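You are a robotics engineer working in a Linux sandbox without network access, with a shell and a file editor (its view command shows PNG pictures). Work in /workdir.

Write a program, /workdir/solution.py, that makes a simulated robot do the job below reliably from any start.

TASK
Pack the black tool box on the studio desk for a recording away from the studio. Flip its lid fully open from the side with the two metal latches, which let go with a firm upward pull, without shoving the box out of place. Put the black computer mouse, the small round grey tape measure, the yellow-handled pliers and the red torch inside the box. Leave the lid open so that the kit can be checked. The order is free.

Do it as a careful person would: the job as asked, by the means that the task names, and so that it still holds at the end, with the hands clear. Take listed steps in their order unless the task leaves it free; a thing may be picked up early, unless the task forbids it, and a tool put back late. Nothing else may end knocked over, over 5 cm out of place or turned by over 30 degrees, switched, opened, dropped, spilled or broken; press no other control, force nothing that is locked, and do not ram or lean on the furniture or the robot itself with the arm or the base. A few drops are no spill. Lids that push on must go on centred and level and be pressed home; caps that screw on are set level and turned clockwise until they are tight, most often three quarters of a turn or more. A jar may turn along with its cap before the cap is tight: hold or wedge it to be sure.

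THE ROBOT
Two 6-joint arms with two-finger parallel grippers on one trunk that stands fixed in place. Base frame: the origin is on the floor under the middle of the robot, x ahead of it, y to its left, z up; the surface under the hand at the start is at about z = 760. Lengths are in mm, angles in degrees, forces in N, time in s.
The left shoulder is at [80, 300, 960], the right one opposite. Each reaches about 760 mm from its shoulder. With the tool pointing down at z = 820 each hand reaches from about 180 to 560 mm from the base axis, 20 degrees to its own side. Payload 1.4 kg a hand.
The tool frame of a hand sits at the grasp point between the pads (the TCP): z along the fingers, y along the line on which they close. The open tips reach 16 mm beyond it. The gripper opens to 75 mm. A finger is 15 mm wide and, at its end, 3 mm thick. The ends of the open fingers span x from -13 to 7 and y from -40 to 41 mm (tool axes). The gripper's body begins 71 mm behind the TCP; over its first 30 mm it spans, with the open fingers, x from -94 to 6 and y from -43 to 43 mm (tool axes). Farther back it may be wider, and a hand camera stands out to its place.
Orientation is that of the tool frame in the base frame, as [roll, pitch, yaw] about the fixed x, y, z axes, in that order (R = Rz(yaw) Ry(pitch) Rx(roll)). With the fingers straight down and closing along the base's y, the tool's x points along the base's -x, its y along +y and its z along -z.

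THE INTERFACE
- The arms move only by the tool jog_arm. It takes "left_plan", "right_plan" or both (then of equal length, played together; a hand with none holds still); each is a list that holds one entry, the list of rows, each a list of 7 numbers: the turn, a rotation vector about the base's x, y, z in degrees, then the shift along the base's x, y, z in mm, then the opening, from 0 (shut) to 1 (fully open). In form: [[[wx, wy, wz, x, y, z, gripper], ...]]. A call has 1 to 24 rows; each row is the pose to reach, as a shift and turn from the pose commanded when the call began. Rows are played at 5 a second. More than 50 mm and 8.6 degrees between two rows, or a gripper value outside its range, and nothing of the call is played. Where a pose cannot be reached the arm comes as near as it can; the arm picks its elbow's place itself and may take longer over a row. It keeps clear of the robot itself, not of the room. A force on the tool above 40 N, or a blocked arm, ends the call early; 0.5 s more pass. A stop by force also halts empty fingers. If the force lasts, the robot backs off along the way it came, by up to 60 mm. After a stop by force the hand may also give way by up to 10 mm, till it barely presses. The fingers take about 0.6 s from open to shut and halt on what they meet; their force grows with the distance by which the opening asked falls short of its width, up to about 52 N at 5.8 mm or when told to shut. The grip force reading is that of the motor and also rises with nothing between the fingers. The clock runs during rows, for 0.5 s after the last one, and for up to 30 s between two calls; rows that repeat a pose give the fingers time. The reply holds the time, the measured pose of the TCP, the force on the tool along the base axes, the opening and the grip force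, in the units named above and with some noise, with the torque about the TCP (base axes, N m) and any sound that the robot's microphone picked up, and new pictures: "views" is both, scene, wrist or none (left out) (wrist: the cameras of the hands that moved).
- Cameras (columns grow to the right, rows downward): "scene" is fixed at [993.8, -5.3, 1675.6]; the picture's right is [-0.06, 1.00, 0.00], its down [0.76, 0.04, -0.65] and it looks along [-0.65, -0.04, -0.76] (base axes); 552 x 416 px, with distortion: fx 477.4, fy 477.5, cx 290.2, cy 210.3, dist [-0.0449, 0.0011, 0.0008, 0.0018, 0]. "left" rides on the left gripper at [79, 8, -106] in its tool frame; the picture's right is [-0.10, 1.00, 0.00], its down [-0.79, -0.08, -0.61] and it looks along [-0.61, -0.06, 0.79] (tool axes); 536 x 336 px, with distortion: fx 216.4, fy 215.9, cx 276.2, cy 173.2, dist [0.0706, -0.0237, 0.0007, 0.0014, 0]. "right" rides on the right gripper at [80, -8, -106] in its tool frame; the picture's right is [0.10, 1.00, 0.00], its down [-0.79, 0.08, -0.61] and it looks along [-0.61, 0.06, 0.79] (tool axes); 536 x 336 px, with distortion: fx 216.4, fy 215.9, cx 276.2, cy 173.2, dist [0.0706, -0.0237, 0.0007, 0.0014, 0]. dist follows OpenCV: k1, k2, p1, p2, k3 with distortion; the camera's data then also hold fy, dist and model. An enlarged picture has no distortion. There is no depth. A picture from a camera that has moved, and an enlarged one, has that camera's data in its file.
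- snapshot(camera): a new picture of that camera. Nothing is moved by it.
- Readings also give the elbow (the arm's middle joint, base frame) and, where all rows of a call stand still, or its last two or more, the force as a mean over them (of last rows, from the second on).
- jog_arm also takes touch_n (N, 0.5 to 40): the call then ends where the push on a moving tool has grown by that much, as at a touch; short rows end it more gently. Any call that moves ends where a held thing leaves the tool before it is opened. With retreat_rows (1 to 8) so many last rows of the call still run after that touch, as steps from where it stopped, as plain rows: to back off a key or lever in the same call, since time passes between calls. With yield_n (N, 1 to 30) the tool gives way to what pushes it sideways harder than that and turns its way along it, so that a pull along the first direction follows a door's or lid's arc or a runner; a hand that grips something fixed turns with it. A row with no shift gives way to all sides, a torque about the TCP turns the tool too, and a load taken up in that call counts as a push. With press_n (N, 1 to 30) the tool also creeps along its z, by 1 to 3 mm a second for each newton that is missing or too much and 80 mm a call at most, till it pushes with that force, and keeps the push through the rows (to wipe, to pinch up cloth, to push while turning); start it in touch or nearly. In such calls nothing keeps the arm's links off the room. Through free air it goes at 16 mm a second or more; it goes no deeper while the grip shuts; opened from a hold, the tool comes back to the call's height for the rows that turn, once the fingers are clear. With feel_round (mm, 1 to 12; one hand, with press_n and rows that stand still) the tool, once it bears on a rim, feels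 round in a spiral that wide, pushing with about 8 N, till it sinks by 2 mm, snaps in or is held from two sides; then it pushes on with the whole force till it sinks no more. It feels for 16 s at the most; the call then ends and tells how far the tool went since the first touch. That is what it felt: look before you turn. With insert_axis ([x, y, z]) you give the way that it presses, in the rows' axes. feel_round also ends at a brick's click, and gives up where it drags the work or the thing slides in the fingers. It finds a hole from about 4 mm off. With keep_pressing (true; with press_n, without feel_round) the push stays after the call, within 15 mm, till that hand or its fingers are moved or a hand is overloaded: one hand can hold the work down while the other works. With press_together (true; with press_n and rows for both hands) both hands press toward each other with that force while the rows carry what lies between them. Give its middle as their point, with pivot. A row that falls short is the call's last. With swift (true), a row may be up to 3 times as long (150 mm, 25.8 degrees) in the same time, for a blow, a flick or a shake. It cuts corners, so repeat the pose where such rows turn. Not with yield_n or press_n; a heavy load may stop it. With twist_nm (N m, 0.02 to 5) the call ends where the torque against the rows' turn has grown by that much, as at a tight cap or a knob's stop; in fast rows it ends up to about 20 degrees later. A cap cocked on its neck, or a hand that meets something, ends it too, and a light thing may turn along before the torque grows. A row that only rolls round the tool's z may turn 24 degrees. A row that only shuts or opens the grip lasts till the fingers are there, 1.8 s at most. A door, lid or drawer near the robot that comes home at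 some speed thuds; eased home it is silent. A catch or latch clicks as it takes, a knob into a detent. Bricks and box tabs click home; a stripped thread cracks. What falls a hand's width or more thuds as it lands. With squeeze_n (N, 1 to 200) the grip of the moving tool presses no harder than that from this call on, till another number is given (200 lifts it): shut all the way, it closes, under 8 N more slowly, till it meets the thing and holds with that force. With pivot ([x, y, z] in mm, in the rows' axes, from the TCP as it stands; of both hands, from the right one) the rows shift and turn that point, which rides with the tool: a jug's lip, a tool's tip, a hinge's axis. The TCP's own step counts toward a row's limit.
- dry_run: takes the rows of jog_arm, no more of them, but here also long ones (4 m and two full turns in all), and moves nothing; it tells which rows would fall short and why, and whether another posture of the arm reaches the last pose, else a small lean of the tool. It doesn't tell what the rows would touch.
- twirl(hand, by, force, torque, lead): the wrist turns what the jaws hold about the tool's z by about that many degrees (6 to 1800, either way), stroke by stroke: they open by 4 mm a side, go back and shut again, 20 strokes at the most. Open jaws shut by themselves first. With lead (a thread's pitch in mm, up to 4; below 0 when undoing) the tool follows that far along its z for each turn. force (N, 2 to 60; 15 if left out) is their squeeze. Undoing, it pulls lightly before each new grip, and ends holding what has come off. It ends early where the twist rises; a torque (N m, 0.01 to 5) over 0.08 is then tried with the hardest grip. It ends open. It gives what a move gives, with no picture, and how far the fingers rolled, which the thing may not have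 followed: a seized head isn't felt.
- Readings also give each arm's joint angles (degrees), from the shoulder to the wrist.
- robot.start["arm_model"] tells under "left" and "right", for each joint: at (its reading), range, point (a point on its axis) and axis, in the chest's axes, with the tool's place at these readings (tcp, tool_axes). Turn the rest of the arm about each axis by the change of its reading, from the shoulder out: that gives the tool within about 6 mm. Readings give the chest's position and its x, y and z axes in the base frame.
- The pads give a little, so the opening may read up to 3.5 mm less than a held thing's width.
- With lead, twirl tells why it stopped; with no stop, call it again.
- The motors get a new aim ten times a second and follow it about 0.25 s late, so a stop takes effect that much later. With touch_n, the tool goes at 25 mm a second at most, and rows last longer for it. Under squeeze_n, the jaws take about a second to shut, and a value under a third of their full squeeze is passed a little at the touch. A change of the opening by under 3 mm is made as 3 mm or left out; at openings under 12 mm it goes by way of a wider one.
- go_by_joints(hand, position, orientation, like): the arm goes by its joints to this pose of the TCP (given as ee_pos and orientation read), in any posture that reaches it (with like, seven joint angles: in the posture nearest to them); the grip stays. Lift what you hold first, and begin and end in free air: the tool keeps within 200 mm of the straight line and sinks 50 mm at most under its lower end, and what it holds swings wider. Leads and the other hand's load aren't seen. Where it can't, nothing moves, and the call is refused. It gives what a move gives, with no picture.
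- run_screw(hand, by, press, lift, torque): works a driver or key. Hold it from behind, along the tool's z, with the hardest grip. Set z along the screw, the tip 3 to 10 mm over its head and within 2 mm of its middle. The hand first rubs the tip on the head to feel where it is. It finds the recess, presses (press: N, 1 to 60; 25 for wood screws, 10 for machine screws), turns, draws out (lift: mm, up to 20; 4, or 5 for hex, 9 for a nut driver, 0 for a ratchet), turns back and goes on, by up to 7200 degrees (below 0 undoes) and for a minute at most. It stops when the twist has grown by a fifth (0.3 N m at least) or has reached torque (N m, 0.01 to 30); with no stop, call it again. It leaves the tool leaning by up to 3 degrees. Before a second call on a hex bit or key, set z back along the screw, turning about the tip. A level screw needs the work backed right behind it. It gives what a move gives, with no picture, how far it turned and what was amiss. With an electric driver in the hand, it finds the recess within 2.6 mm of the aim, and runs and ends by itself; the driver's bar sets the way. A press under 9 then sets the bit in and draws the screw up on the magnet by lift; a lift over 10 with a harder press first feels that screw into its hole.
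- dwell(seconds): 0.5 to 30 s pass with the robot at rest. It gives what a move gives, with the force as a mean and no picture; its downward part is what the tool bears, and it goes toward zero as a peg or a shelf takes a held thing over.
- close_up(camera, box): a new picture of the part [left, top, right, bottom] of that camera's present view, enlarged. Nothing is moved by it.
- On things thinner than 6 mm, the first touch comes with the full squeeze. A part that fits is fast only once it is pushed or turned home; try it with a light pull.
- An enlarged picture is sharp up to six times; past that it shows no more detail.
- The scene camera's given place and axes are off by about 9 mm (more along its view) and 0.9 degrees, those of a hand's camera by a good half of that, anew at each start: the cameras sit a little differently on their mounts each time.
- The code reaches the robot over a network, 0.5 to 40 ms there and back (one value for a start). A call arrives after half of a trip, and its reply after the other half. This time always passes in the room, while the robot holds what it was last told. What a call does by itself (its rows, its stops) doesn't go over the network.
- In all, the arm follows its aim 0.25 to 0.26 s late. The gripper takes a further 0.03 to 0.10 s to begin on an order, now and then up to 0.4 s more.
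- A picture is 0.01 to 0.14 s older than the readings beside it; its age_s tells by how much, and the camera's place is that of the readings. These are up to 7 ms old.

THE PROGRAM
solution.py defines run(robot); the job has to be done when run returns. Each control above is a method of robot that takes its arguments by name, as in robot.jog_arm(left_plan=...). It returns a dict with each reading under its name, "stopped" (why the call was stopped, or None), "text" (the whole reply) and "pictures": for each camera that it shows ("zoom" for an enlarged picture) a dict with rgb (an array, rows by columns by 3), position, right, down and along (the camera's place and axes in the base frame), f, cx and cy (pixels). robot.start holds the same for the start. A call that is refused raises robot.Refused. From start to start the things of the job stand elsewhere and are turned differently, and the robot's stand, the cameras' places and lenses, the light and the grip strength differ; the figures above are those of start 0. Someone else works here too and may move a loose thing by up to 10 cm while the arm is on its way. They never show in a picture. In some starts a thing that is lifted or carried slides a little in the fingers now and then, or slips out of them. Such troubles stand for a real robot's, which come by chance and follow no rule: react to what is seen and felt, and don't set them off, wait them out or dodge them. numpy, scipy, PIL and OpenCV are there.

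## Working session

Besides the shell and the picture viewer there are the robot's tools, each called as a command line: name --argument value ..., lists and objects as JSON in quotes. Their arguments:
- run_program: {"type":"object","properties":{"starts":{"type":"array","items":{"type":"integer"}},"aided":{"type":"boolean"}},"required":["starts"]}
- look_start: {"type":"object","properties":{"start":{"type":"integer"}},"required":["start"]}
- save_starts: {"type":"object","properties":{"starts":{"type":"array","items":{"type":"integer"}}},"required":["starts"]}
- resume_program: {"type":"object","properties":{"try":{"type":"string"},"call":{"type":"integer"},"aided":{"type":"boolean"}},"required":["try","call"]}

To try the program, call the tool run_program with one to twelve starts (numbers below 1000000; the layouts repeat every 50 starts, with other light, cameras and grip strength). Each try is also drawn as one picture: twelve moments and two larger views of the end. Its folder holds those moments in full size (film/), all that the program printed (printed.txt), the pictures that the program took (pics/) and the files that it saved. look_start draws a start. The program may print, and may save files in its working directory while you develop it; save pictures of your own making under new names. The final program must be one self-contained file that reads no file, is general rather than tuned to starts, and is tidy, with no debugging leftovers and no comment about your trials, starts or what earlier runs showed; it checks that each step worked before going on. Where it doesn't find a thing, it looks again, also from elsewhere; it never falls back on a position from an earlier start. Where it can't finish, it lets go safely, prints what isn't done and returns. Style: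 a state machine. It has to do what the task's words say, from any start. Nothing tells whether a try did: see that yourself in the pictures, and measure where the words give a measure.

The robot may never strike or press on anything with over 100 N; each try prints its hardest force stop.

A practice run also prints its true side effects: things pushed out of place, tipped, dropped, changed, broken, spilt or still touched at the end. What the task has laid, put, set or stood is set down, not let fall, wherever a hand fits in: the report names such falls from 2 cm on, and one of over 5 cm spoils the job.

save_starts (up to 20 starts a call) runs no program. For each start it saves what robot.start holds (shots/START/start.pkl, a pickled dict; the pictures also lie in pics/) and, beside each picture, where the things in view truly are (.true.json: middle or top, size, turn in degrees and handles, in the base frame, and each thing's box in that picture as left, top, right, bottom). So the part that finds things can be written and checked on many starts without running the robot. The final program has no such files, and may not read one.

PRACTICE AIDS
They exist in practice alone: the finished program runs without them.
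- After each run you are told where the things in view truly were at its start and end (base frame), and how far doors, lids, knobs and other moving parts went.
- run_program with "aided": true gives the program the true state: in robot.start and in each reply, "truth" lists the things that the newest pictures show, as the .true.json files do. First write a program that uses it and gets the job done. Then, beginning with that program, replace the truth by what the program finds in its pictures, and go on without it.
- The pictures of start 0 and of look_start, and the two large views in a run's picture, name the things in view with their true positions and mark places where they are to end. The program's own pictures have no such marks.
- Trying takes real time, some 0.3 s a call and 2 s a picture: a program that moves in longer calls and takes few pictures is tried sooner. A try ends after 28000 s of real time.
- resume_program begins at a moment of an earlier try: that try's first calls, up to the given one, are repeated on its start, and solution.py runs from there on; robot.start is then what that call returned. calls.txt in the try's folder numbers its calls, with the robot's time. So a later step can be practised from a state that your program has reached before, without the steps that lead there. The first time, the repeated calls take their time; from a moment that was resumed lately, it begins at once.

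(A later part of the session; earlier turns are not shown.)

```bash
cd /workdir; cat runs/059_start20/printed.txt | head -80; cat dev/t92.py; cat dev/t82.py
```

```text
== 0 survey t 0
matches 1394 box [597.5 181.8  89.6] 0.6
brink 324.3 -2.0
pliers [ 470.4 -233.7  220.5] 0.8 [-16.4  -3.3  -1.5]
torch [399.   -7.1 274.8] 0.73 [-3.  -5.9 -1.8]
mouse [662.3 -98.  328.1] 0.47 [ -4.3 -12.   -1.1]
tape measure [433.2 240.4  72.2] 0.66 [  1.8  -9.4 176.8]
== 48 find t 85
  spot 2 False mouse [ 5.1  2.3 -7.9] 0.53 true z [ 0. 38.] tilt 0 [ -9.4 -14.3   6.8]
tape measure Staging left [  -0.7   25.3  -12.    -0.3   90.   365.9 -134.8  -72.3] -11.95 fall 0.0
tape measure Staging left [  -1.    25.3  -12.     0.    90.   363.3 -145.3  -58.3] -10.6 fall 0.0
  hover [-0.7  0.7 -3.4] 0.4 rival [  2.7  -0.9 171.5] 0.35 true z [ 0. 67.] tilt 1 [   2.6  -10.2 -179.8]
  hover [ 1.4  3.1 -2.4] 0.3 rival [  0.   -0.1 180. ] 0.3 true z [ 0. 67.] tilt 1 [   1.2  -13.3 -177.4]
  down [-0.3 -0.7 -0.7] dz 0.88 121.48
  grip 31.9 [ 0.3  2.3 -0.2]
  over 31.9 true z [ 54. 128.] tilt 11 
  set 31.9 [ 3.2 -0.3  6.2] true z [ 0. 72.] tilt 10 
  left true z [ 0. 67.] tilt 1 [  -7.8   -6.2 -179.9]
  spot 2 False tape measure [ -1.9  -3.9 360.3] 0.47 true z [ 0. 67.] tilt 1 [ -5.9  -2.3 179.8]
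== 93 unlatch t 212
lift left 18 [ -0.8  -2.9 -17.1 -10.3   0.2] 18 Knock [  -1.9   10.4   11.3 -127.4] 9
  call 136 STOP row 2 (right hand): the force on the tool passed its limit at 40 N
137 blow 0 width 22.0 | lid -0.0 z 1 1 box [ 9.9 13.1] 1.0
unlatch: the hands were stopped short
== 140 recover t 300
  adrift left [-4.7 -3.7 -0.2]
  adrift right [ 3.6 -1.4  3.6]
box fit [-0.5  6.9  1.1] 0.52 0.44 0
== 152 unlatch t 317
lift left 18 [ -0.5  -3.8 -14.2 -10.4   0.4] 18 Knock [  -1.6   10.2   11.2 -119.6] 9
  call 176 STOP row 3 (right hand): the force on the tool passed its limit at 40 N
177 blow 1 width 22.3 | lid 2.3 z 1 9 box [10. 19.] 0.0
  call 179 heard: click
unlatch: the hands were stopped short
== 180 recover t 381
  anchor left [ -2.4  -2.4 -20.6] [ 0.4  2.5 -0.7]
  adrift left [-4.  -0.4  8.4]
  adrift right [1.9 0.1 7.7]
box fit [11.7 -2.3 -1. ] 1.04 0.43 0
== 193 unlatch t 402
lift left 18 [ -0.7  -0.5 -16.7 -12.4  -0.1] 18 Knock [  -4.9   10.2   11.9 -129.1] 9
  call 218 heard: click
219 blow 2 width 22.3 | lid 0.0 z 1 1 box [20.9  5.4] 0.0
  call 244 STOP row 3 (right hand): the force on the tool passed its limit at 40 N
245 blow 3 width 22.0 | lid 2.7 z 1 10 box [19.9 23.1] 0.0
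  call 247 heard: click
unlatch: the hands were stopped short
== 248 recover t 494
  adrift left [-4.4 -5.3 -8.1]
  adrift right [ 0.4 -1.   5.4]
box fit [ 0.9  9.6 -1.2] 1.7 0.44 0
== 260 unlatch t 512
lift left 18 [ -0.4  -2.  -13.8 -10.3  -0.3] 18 Knock [ -4.6  13.    7.6 -95.4] 9
  call 283 left  SHORT (row 1: joint 4 at its end (1 is at the shoulder); short by 5.0 mm and 1.0 degrees)
  call 289 STOP row 3 (right hand): the force on the tool passed its limit at 40 N
290 blow 4 width 22.3 | lid 2.8 z 1 11 box [10.  8.] 1.0
  call 292 heard: click
unlatch: the hands were stopped short
== 294 recover t 582
  adrift left [-4.  -2.5 -9. ]
  adrift right [2.9 2.  7.1]
box fit [7.  3.3 0. ] 1.74 0.47 0
== 306 unlatch t 602
lift left 18 [ -0.9  -2.  -18.  -10.1  -1. ] 18 Knock [  -4.1   11.1   11.  -126.6] 9
  call 328 heard: click
329 blow 5 width 22.0 | lid 0.0 z 1 1 box [17.  1.] 0.0
  call 354 heard: click
355 blow 6 width 22.0 | lid 0.0 z 1 1 box [30.  -2.3] 1.0
  call 379 STOP row 3 (right hand): the force on the tool passed its limit at 40 N
380 blow 7 width 22.0 | lid 1.9 z 1 8 box [26.3 18.6] 1.0
  call 382 heard: click
unlatch: the hands were stopped short
== 383 recover t 722
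  adrift left [-3.9 -6.2 -6.1]
  adrift right [ 2.9 -0.5  2.9]
box fit [-1.7 16.8 -1.1] 2.55 0.43 0
== 395 unlatch t 738
lift left 18 [ -0.5  -1.8 -14.2 -11.2   0.8] 18 Knock [  -4.4   11.1   12.4 -126.7] 9
  call 419 STOP row 3 (right hand): the force on the tool passed its limit at 40 N
420 blow 8 width 22.3 | lid 2.5 z 1 10 box [13. 15.] 1.0
import pickle,sys,numpy as np
np.set_printoptions(precision=0,suppress=True,linewidth=220)
for run in sys.argv[1:]:
    st,log=pickle.load(open('../runs/%s/log.pkl'%run,'rb')); base=pickle.load(open('../runs/%s/ckpt.pkl'%run,'rb'))[0][0]
    print(run); last=None; line=None
    for c,(n,kw,r) in enumerate(log,base+1):
        if n!='jog_arm': continue
        s='left' if 'left_plan' in kw else 'right'; T={t['name']:t for t in r.get('truth',[])}
        now=T['tool box lid']['now'] if 'tool box lid' in T else np.nan
        if kw.get('squeeze_n')==18:
            if line is None: z0=last[s+'_ee_pos'][2]; line='  %d %s x %.0f lid %.1f:'%(c,s,last[s+'_ee_pos'][0],lastnow); k=0
            k+=1
            if k<=3 and kw[s+'_plan'][0][-1][5]>3: line+=' | cmd %.0f rise %.0f lid %.0f w %.1f fz %.0f%s'%(kw[s+'_plan'][0][-1][5],r[s+'_ee_pos'][2]-z0,now,r[s+'_gripper_width'],r[s+'_force'][2],' STOP'*bool(r['stopped']))
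        elif line: print(line); line=None
        last,lastnow=r,now
import pickle,sys,numpy as np
np.set_printoptions(precision=2,suppress=True,linewidth=220)
st,log=pickle.load(open('../runs/%s/log.pkl'%sys.argv[1],'rb')); base=pickle.load(open('../runs/%s/ckpt.pkl'%sys.argv[1],'rb'))[0][0]
s=sys.argv[2]
for rng in sys.argv[3:]:
  a,b=map(int,rng.split('-'))
  for c in range(a,b+1):
    n,kw,r=log[c-1-base]
    T={t['name']:t for t in r.get('truth',[])}
    lid=(T['tool box lid']['now'] if 'tool box lid' in T else '', T['tool box']['centre'] if 'tool box' in T else '')
    if n!='jog_arm': print(c,n,lid); continue
    p=kw.get(s+'_plan')
    print(c,kw.get('squeeze_n'),len(p[0]) if p else '-',np.round(p[0][-1],0) if p else '',*[r.get(s+k) for k in ('_ee_pos','_orientation','_force','_torque','_gripper_width')],*lid,'CLICK'*('click' in r['text']),'STOP'*bool(r['stopped']))
  print()
```

```bash
cd /workdir; cat dev/p5_things.py; cat dev/sim4.py
```

```text
# -------------------------------------------------------------- the things

class Kind:
    """A kind of thing: its look, the score that shows it is there, its bulk and how it is gripped.

    The grip is `width` wide, at `height`, within `along` of the middle, and may lean sideways by `lean`.
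    The fingers shut with `squeeze` newtons while their tips bear on the desk with `press`.
    """

    def __init__(self, name, look, sure, balls, width, height, along, lean, weight, squeeze, press):
        self.name, self.look, self.sure, self.balls = name, look, sure, np.array(balls, float)
        self.width, self.height, self.along, self.lean, self.weight = width, height, along, lean, weight
        self.squeeze, self.press, self.opening = squeeze, press, min(width + 26, OPEN)

    def fits(self, width):
        return abs(width - self.width) < min(12, self.width / 2)


def pliers(spread):
    """Pliers with the handles `spread` degrees apart: nearly shut they are taken by both handles, else by one."""
    joint, by_one = np.array([44.0, 0, 0]), spread > 6
    frame = relative((np.array([-10, 17.9, 0]), about(2, -6.4))) if by_one else (np.zeros(3), about(2, -spread / 2))
    shape, balls = [], []
    for side, axes in ((1, np.eye(3)), (-1, about(2, spread))):
        half = pose_of(frame, joint - axes @ joint, axes)
        shape.append(placed(handle_shape(side), *half))
        balls.append(pose_of(half, [(x, 20 * side, 8) for x in (-78, -50, -22, 6)] + [(46 + 11 * side, 0, 8), (80, 0, 8)])[0])
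    return Kind("pliers", Look(np.vstack(shape), "yellow", period=360), 0.5, np.c_[np.vstack(balls), np.full(12, 8)],
                14 if by_one else 46, 8, (-10, 8), 4, 2.0, 45, 3.0)


TORCH = Kind("torch", Look(torch_shape(), "red"), 0.42,
             [(x, 0, 15 + (x + 70) / 30, 15) for x in (-68, -45, -22, 0, 22)] + [(45, 0, 22, 22), (64, 0, 22, 22)],
             31, 17, (-22, 14), 30, 1.7, 45, 1.0)
MOUSE = Kind("mouse", Look(mouse_shape(), clear=(78, 54)), 0.38,
             [(x, y, 19, 19) for x in (-37, -12, 12, 37) for y in (-12, 12)], 63, 17, (-10, 6), 8, 1.0, 28, 1.5)
TAPE = Kind("tape measure", Look(tape_shape(), clear=(58, 40)), 0.34,
            [(x, y, z, 6) for x in (-29, 29) for y in (-10, 10) for z in (6, 61)] + [(x, 0, z, 16) for x in (-17, 17) for z in (17, 50)],
            32, 36, (-4, 4), 12, 1.5, 40, 0.0)
FLAT_TAPE = Kind("tape measure", Look(round_shape([(29, 33.5), (33, 28)], [(3, 29, 33.5)]), clear=(56, 56), step=(7, 7, 180)), 0.44,
                 [(x, y, 17, 17) for x in (-12, 12) for y in (-12, 12)], 66, 16, (-1, 1), 5, 1.5, 40, 1.5)
FORMS = [[pliers(spread) for spread in np.linspace(0, 26, 7)], [TORCH], [MOUSE], [TAPE, FLAT_TAPE]]
KINDS = [forms[0] for forms in FORMS]; PLIERS = KINDS[0]  #D
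REGION = (170, -560), (720, 440)


class Thing:
    """A thing of the kit, in which of its forms it lies, and where it is thought to be."""

    def __init__(self, forms):
        self.kind, self.forms, self.place, self.tries, self.missed = forms[0], forms, None, 0, []
        self.seen = self.waits = self.held = self.packed = False

    @property
    def frame(self):
        return np.append(self.place[:2], DESK + self.packed * Box.FLOOR), about(2, self.place[2])

    def doubt(self, place):
        """What a place loses in score for each time that the thing was sought there in vain."""
        return 0.05 * sum(np.linalg.norm(place[:2] - missed[:2]) < 15 for missed in self.missed)

    def solids(self):
        return [Balls(pose_of(self.frame, self.kind.balls[:, :3])[0], self.kind.balls[:, 3] + 1)]


def backed(tcp, axes, back, up=0.0):
    """A pose drawn back along the fingers and raised."""
    return tcp - axes[..., 2] * np.asarray(back)[..., None] + up * UP, axes


def comfort(count, checks):
    """A score for the least of several margins; a check is made only on rows that the earlier ones left some hope."""
    margin = np.full(count, 18.0)
    for check in checks:
        rows = np.flatnonzero(margin > -15)
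        if len(rows):
            margin[rows] = np.minimum(margin[rows], check(rows))
        margin[margin <= -15] -= 5
    return np.interp(margin, (-400, -12, 0, 4, 12, 18), (-450, -60, -12, 4, 16, 20))


def hand_margin(side, tcp, axes, opening, solids):
    """The arm's room in mm at poses; the fingertips may come closer to things than the rest, and touch the desk."""
    hand = hand_balls(opening)
    tips = tcp[:, None] + hand[:12, :3] @ np.swapaxes(axes, 1, 2)
    return np.minimum(room_and_gap(side, inverse(side, tcp, axes), hand[12:], solids),
                      gap(tips, hand[:12, 3], [solid for solid in solids if solid is not DESK_TOP]) + 5)


class Reach:
    """Poses (x, y, z in the box; yaw, tilt, lean) in which a hand gets deep into the open box."""

    LOW, HIGH = (-170, -75, 0, -190, -45, -50), (170, 75, 125, 190, 72, 50)

    def __init__(self, box, side, solids):
        def score(x):
            tcp, axes = self.pose(box, x)
            margin = hand_margin(side, tcp, axes, 55, solids + box.solids())
            return 2 * np.minimum(margin, 12) - 0.6 * np.maximum(x[:, 2], 20) - 0.1 * abs(x[:, 5])

        points = RANDOM.uniform(self.LOW, self.HIGH, (120000, 6))
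        points = points[joint_room(inverse(side, *self.pose(box, points))) > -1][:6000]
        points = np.vstack([points, self.LOW])
        points = points[peaks(points, score(points), 35, 120)]
        points, values = polish(score, points, (20, 12, 14, 10, 9, 9), 8, 24, self.LOW, self.HIGH)
        self.points = points[values > values.max() - 22]

    @staticmethod
    def pose(box, x):
        return pose_of(box.frame, x[..., :3])[0], tool_axes(*x[..., 3:].T)


class Move:
    """A way for one hand to take a thing and to set it down elsewhere.

    Its first choices are the grip: which way round, tilt, lean, place along the thing, and the height to look from.
    """

    CLOSE, WAY_OUT = 30.0, ((0, 0), (22, 0), (22, 45))

    def __init__(self, thing, side, solids):
        self.thing, self.kind, self.side, self.solids = thing, thing.kind, side, solids
        self.low = (-1, -50, -self.kind.lean, self.kind.along[0], 35)
        self.high = (1, 62, self.kind.lean, self.kind.along[1], 90)
        self.choice, self.value, self.anywhere, self.early = None, -np.inf, False, False

    def grip(self, choices):
        """TCP and tool axes in the thing's frame."""
        flip, tilt, lean, along = choices.T[:4]
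        axes = tool_axes(180 * (flip if self.kind is FLAT_TAPE else flip > 0), tilt, lean)
        point = np.multiply.outer(along, (1, 0, 0)) + self.kind.height * UP
        return backed(point, axes, straddle(point, axes, self.kind.width + 8, 1.5))

    def hold(self):
        return pose_of(self.thing.frame, *self.grip(self.choice))

    def load(self, choices):
        """Centres of the held thing's balls in the tool frame."""
        tcp, axes = self.grip(choices)
        return (self.kind.balls[:, :3] - tcp[..., None, :]) @ axes

    def strain(self, choices):
        _, tilt, lean, along, hover = choices.T[:5]
        low, high = self.kind.along
        return ((tilt - 5) / 22) ** 2 + 4 * (lean / self.kind.lean) ** 2 + 8 * ((along - (low + high) / 2) / (high - low)) ** 2 + (90 - hover) / 20

    def pick_checks(self, frame, choices, solids):
        def check(rows, limit):
            back = np.minimum(choices[rows, 4], limit)
            return hand_margin(self.side, *backed(tcp[rows], axes[rows], back), OPEN if limit else self.kind.opening, solids)

        tcp, axes = pose_of(frame, *self.grip(choices))
        return [functools.partial(check, limit=limit) for limit in (0, np.inf, self.CLOSE)]

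    def place_checks(self, tcp, axes, load):
        def check(rows, back, up):
            at, turned = backed(tcp[rows], axes[rows], back, up)
            centres = at[:, None] + load[rows] @ np.swapaxes(turned, 1, 2)
            return np.minimum(hand_margin(self.side, at, turned, self.kind.width + 12, self.solids),
                              gap(centres, self.kind.balls[:, 3], hard) + 6)

        hard = [solid for solid in self.solids if isinstance(solid, Solid) and solid is not DESK_TOP]
        return [functools.partial(check, back=back, up=up) for back, up in self.WAY_OUT]

    def picks(self, choices):
        return [] if self.anywhere else self.pick_checks(self.thing.frame, choices, self.solids)

    def seek(self, targets, low, high, spread):
        """Search all choices, starting from the given targets and from the grips that are within reach."""
        low, high = np.array(self.low + low, float), np.array(self.high + high, float)
        grips = RANDOM.uniform(self.low, self.high, (1500, 5))
        values = comfort(len(grips), self.picks(grips)) - self.strain(grips) / 2
        if values.max() > -45:
            grips = grips[values > values.max() - 16]
            points = np.clip(np.c_[grips[RANDOM.choice(len(grips), len(targets))], targets], low, high)
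            spread = np.r_[0.3, 10, 0.3 * self.kind.lean, 6, 12, spread]
            points = points[peaks(points / spread, self.score(points), 3, 16)]
            points = polish(self.score, points, spread, 7, 36, low, high)[0]
            self.choice, self.value = climb(self.score, points, 0.5 * spread, 8, 4, 200, low, high)


class Packing(Move):
    """Into the open box; its further choices are the hand's pose there."""

    WAY_OUT = ((0, 0), (22, 0), (22, 50), (22, 110))

    def __init__(self, thing, side, solids, box, reach, packed, anywhere=False):
        super().__init__(thing, side, solids + box.solids())
        self.box, self.packed, self.anywhere = box, packed, anywhere
        spread = np.array([14, 10, 8, 7, 7, 6])
        targets = reach.points[RANDOM.choice(len(reach.points), 4000)]
        targets = targets + RANDOM.normal(size=targets.shape) * spread * RANDOM.uniform(0, 1.5, (len(targets), 1))
        self.seek(targets, Reach.LOW, Reach.HIGH, spread)

    def target(self, choices):
        """The hand's pose, raised till the thing clears the box's floor and what lies there, and the thing's fall."""
        (tcp, axes), radii = Reach.pose(self.box, choices[..., 5:]), self.kind.balls[:, 3]
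        centres = tcp[..., None, :] + self.load(choices) @ np.swapaxes(axes, -1, -2)
        floor = DESK + self.box.FLOOR
        rise = np.maximum((floor + radii - centres[..., 2]).max(-1), straddle(tcp, axes, self.kind.width + 8, floor) * -axes[..., 2, 2])
        for other in self.packed:
            offsets = other.centres - centres[..., None, :]
            overlap = (radii[:, None] + other.radii) ** 2 - (offsets[..., :2] ** 2).sum(-1)
            rise = np.maximum(rise, np.where(overlap > 0, offsets[..., 2] + np.sqrt(abs(overlap)), 0).max((-1, -2)))
        return tcp + rise[..., None] * UP, axes, centres[..., 2].mean(-1) + rise - floor - self.kind.balls[:, 2].mean()

    def score(self, choices):
        tcp, axes, fall = self.target(choices)
        load, (origin, turned) = self.load(choices), self.box.frame
        inside = abs((tcp[:, None] + load @ np.swapaxes(axes, 1, 2) - origin) @ turned)[..., :2]
        checks = [lambda rows: (self.box.INSIDE - inside - self.kind.balls[:, 3:]).min((1, 2)) + 9]
        checks += self.place_checks(tcp, axes, load) + self.picks(choices)
        if self.kind is TAPE:
            fall = fall + np.interp(abs(choices[:, 10] - choices[:, 2]), (10, 25), (0, 17))
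        cost = np.interp(fall, (0, 15, 34, 44, 200), (0, 6, 17, 32, 400))
        depth = 0.012 * abs(tcp[:, 1] - arm_base(self.side)[1])
        return comfort(len(choices), checks) - self.strain(choices) - cost + depth


class Staging(Move):
    """To a spot on the desk from which a packing move can take it; its further choices are that place."""

    def __init__(self, thing, side, solids, brink, packing, early=False):
        super().__init__(thing, side, solids)
        self.brink, self.packing, self.early = brink, packing, early
        low, high = (200, -420, -190), (600, 300, 190)
        self.seek(RANDOM.uniform(low, high, (9000, 3)), low, high, (20, 20, 12))

    def spot(self, choices):
        return np.concatenate([choices[..., 5:7], DESK + 0 * choices[..., 7:]], -1), about(2, choices[..., 7])

    def target(self, choices):
        return (*pose_of(self.spot(choices), *self.grip(choices)), 0.0)

    def score(self, choices):
        (origin, turned), packing = self.spot(choices), self.packing
        centres = origin[:, None] + self.kind.balls[:, :3] @ np.swapaxes(turned, 1, 2)
        others = [solid for solid in packing.solids + self.solids if solid is not DESK_TOP]
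        checks = [lambda rows: gap(centres, self.kind.balls[:, 3], others) - 8,
                  lambda rows: np.minimum(gap(centres[rows], -20, [self.brink]), self.brink.distance(origin[rows]) - 28)]
        checks += packing.pick_checks((origin, turned), np.tile(packing.choice, (len(choices), 1)), packing.solids)
        checks += self.place_checks(*self.target(choices)[:2], self.load(choices))
        checks += self.picks(choices)
        return comfort(len(choices), checks) - self.strain(choices) - 0.008 * np.linalg.norm(choices[:, 5:7] - self.thing.place[:2], axis=1)
# two-body (box + lid) stroke simulator with latch release; rows are joint offsets in degrees
from off import *
from sim2 import jac, K, C
def cr(r,f): return r[:,0]*f[:,1]-r[:,1]*f[:,0]
def perp(r): return np.stack([-r[:,1],r[:,0]],1)
def jw(side,q,axis):
    ax=forward(side,q+np.vstack([np.zeros(6),np.degrees(1e-4)*np.eye(6)]))[1]; return np.radians(rotvec(ax[1:]@ax[0].T))@axis/1e-4
class Rig:
    def __init__(s,job):
        s.job=job; s.lift,s.blow=lift,blow=job.plan_unlatch(); box=job.box; s.B=B=box.frame[1][:,1:].T; s.hq=lift.posture(0); s.sq=blow.posture((0,0)); s.arm=job.arms[lift.side]
        s.Mh,Jh3,_=jac(lift.side,s.hq); s.Ms,_,Js3=jac(blow.side,s.sq); s.Jh=B@Jh3; s.Js=B@Js3; s.Jw=jw(lift.side,s.hq,box.frame[1][:,0])
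        s.fing=unit(B@forward(lift.side,s.hq)[1][:,2]); s.Jh3,s.Js3=Jh3,Js3; s.flick=isinstance(blow,Flick)
    def h(s,tug,weight,roll=0):
        q=s.hq
        if roll: tcp,axes,_=forward(s.lift.side,q); q=inverse(s.lift.side,tcp,rotmat(-roll*s.job.box.frame[1][:,0])@axes,nearest=True)
        q=swung(s.lift.side,q,s.B.T@np.array(tug,float)); return q-s.hq+s.arm.give(q,weight*UP)
    def s_(s,shift): return s.blow.posture(shift)-s.sq
def sim(rig,H,S,pre,release,tgrip=2.5,TF=.1,grip=30.,T=None,mu=.25,mud=.33,kc=6000.,slope=0.,trace=False):
    """H,S (n,k+1,6) deg offsets incl. the start row; pre = start weight (N up); release Nm"""
    n,k=len(H),H.shape[1]-1; T=T or .2*k+.7; dt=2.5e-4; T0=.15; one=np.ones(n); TF=TF*one; grip=grip*one; mud=mud*one; release=release*one; tgrip=tgrip*one
    H=np.radians(H); S=np.radians(S); Jh,Js,Jw=rig.Jh,rig.Js,rig.Jw; Mhi,Msi=np.linalg.inv(rig.Mh),np.linalg.inv(rig.Ms)
    air=rig.blow.HANG/1000; point,n0=((np.array([-.103,.126]),np.array([0.,1])) if rig.flick else (np.array([.104,.118]),np.array([-1.,0])))
    m=[1.2,.5]; I=[1.2*.0062,.5*.0045]; cg=[np.array([0,.045]),np.array([0,.16])]
    x=np.zeros((2,n,2)); v=x.copy(); th=np.zeros((2,n)); w=th.copy(); qh=np.zeros((n,6)); vh=qh.copy(); qs=S[:,0].copy(); vs=qh.copy(); cs=qs.copy(); ch=H[:,0].copy(); slip=np.zeros(n); tslip=np.zeros(n)
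    pre0=np.array([0,pre]); f_=rig.fing; l_=np.array([-f_[1],f_[0]]); out=[]; free=np.zeros(n,bool); cleared=free.copy(); ema=np.zeros(n); stick=np.zeros((2,n)); gone=free.copy()
    def at(b,p):
        p=np.asarray(p); a,z=p[...,0]-cg[b][0],p[...,1]-cg[b][1]; r=np.stack([c[b]*a-s[b]*z,s[b]*a+c[b]*z],1); return r,x[b]+r+cg[b]-p,v[b]+w[b][:,None]*perp(r)
    def add(b,r,f): F[b]+=f; Tq[b]+=cr(r,f)
    for i in range(int((T+T0)/dt)):
        t=i*dt-T0; u=min(max(t,0)/.2,k-1e-6); j=int(u); u-=j
        ch+=(H[:,j]*(1-u)+H[:,j+1]*u-ch)*(dt/TF)[:,None]; cs+=(S[:,j]*(1-u)+S[:,j+1]*u-cs)*(dt/TF)[:,None]
        c,s=np.cos(th),np.sin(th); F=np.zeros((2,n,2)); Tq=np.zeros((2,n)); F[0,:,1]=-m[0]*9.81; F[1,:,1]=-m[1]*9.81
        r0,d0,v0=at(0,(.106,.124)); r1,d1,v1=at(1,(.106,.124)); f=1.5e5*(d0-d1)+60*(v0-v1); add(1,r1,f); add(0,r0,-f)
        phi=th[0]-th[1]; dphi=w[0]-w[1]; tau=np.where(free,0,600*phi+1.0*dphi); ema+=(tau-ema)*dt/.025; free|=ema>release; cleared|=free&(phi>.035)
        stop=np.where(cleared,.035,0); shut=free*np.maximum(0,-(150*(phi-stop)+.8*dphi))*(phi<stop); Tq[1]+=tau-shut; Tq[0]-=tau-shut
        r,d,vel=at(1,(0,.191)); e=qh@Jh.T-d; ev=vh@Jh.T-vel
        along=15000*(e@f_-slip)+60*ev@f_+pre0@f_; lim=np.clip(along,-grip,grip*3); slip+=(along-lim)/15000*.3
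        alive=slip>-.012; fh=(lim[:,None]*f_+(15000*e@l_+60*ev@l_+pre0@l_)[:,None]*l_)*alive[:,None]; add(1,r,fh)
        tg=25*(qh@Jw-th[1]-tslip)+.1*(vh@Jw-w[1]); tl=np.clip(tg,-tgrip,tgrip)*alive; tslip+=(tg-tl)/25*.3; Tq[1]+=tl
        for a,y in enumerate((-.095,.095)):
            r,d,vel=at(0,(y,0)); N=np.maximum(0,-40000*(d[:,1]+air)-120*vel[:,1])*(d[:,1]+air<0)
            stick[a]=np.clip(stick[a]-20000*vel[:,0]*dt,-mud*N,mud*N); add(0,r,np.stack([np.clip(stick[a]-60*vel[:,0],-mud*N,mud*N),N],1))
        b=int(rig.flick); r,d,vel=at(b,point); nn=np.stack([c[b]*n0[0]-s[b]*n0[1],s[b]*n0[0]+c[b]*n0[1]],1); tt=perp(nn); e=qs@Js.T-d; off=(e*tt).sum(1); rel=vs@Js.T-vel
        n2=nn*np.cos(np.radians(slope))-tt*np.sin(np.radians(slope)); t2=perp(n2); pen=(e*n2).sum(1); fw=0
        N=np.maximum(0,kc*pen+kc/130*(rel*n2).sum(1)*np.minimum(pen/3e-4,1))*(pen>0); fs=N[:,None]*(n2+mu*t2*np.tanh((rel*t2).sum(1)/.04)[:,None])
        if rig.flick:
            gone=np.where(pen>0,gone|(off>.004),False); fs=fs*~gone[:,None]; N=N*~gone
            W=np.maximum(0,-kc*off-kc/130*(rel*tt).sum(1)*np.minimum(-off/3e-4,1))*(off<0)*(pen<.05); fw=W[:,None]*(-tt+mu*nn*np.tanh((rel*nn).sum(1)/.04)[:,None])
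            low=(pen<-.001)[:,None]; add(0,at(0,point)[0]+pen[:,None]*nn,fw*low); add(1,r+pen[:,None]*nn,fw*~low)
        else: r=r+off[:,None]*tt
        add(b,r,fs)
        if t>0 and i%4==0: d=at(0,(0,0))[1]; out.append((tau,shut,np.degrees(phi),-np.degrees(th[0]),1000*d[:,0],1000*d[:,1],-1000*slip,free*1.,N,1000*qh@Jh[1],1000*qh@Jh[0],1000*qs@Js[1]))
        for b in (0,1): v[b]+=dt*F[b]/m[b]; w[b]+=dt*Tq[b]/I[b]
        x+=dt*v; th+=dt*w
        vh+=dt*(K*(ch-qh)-C*vh-fh@Jh-tl[:,None]*Jw)@Mhi; qh+=dt*vh; vs+=dt*(K*(cs-qs)-C*vs-(fs+fw)@Js)@Msi; qs+=dt*vs
    o=dict(zip('tau shut phi tilt y z slip free N hz hy sz'.split(),np.array(out).transpose(1,0,2)))
    def mean(a,W): cs=np.cumsum(a,0); return (cs[W:]-cs[:-W])/W
    R=dict(m50=mean(o['tau'],50).max(0),free=o['free'][-1],shut=mean(o['shut'],40).max(0),phi=o['phi'].max(0),phie=o['phi'][-1],tilt=o['tilt'].max(0),tiltn=o['tilt'].min(0),tilte=o['tilt'][-1],ymin=o['y'].min(0),ymax=o['y'].max(0),ye=o['y'][-1],z=o['z'].max(0),ze=o['z'][-1],slip=o['slip'].max(0),N=o['N'].max(0),hz=o['hz'][-1],hy=o['hy'][-1],sz=o['sz'].min(0),st=o['sz'].max(0))
    return (R,o) if trace else R
def show(R,i): return ' '.join('%s %s'%(k,('%.2f' if k in('m50','shut') else '%3.0f')%v[i]) for k,v in R.items())
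def pad(L):
    k=max(map(len,L)); return np.array([list(l)+[l[-1]]*(k-len(l)) for l in L])
def table(g,cases,rel=(9,1.5),**kw):
    """cases: name -> (holder rows [(tug,weight,roll)], striker shifts)"""
    pre=17.*g.flick; w0=17. if g.flick else -7.
    H=pad([[g.h((0,0),w0)]+[g.h(*r) for r in h] for h,_ in cases.values() for _r in rel]); S=pad([[g.s_(x) for x in (g.blow.START,*s)] for _,s in cases.values() for _r in rel])
    if H.shape[1]>S.shape[1]: S=pad(list(S)+[H[0]])[:-1]
    R=sim(g,H,S,pre,np.tile(rel,len(cases)),slope=20.*g.flick,**kw)
    for i,name in enumerate(cases):
        for j,r in enumerate(rel): print('%-26s'%(name if j==0 else ''),r,show(R,i*len(rel)+j))
```

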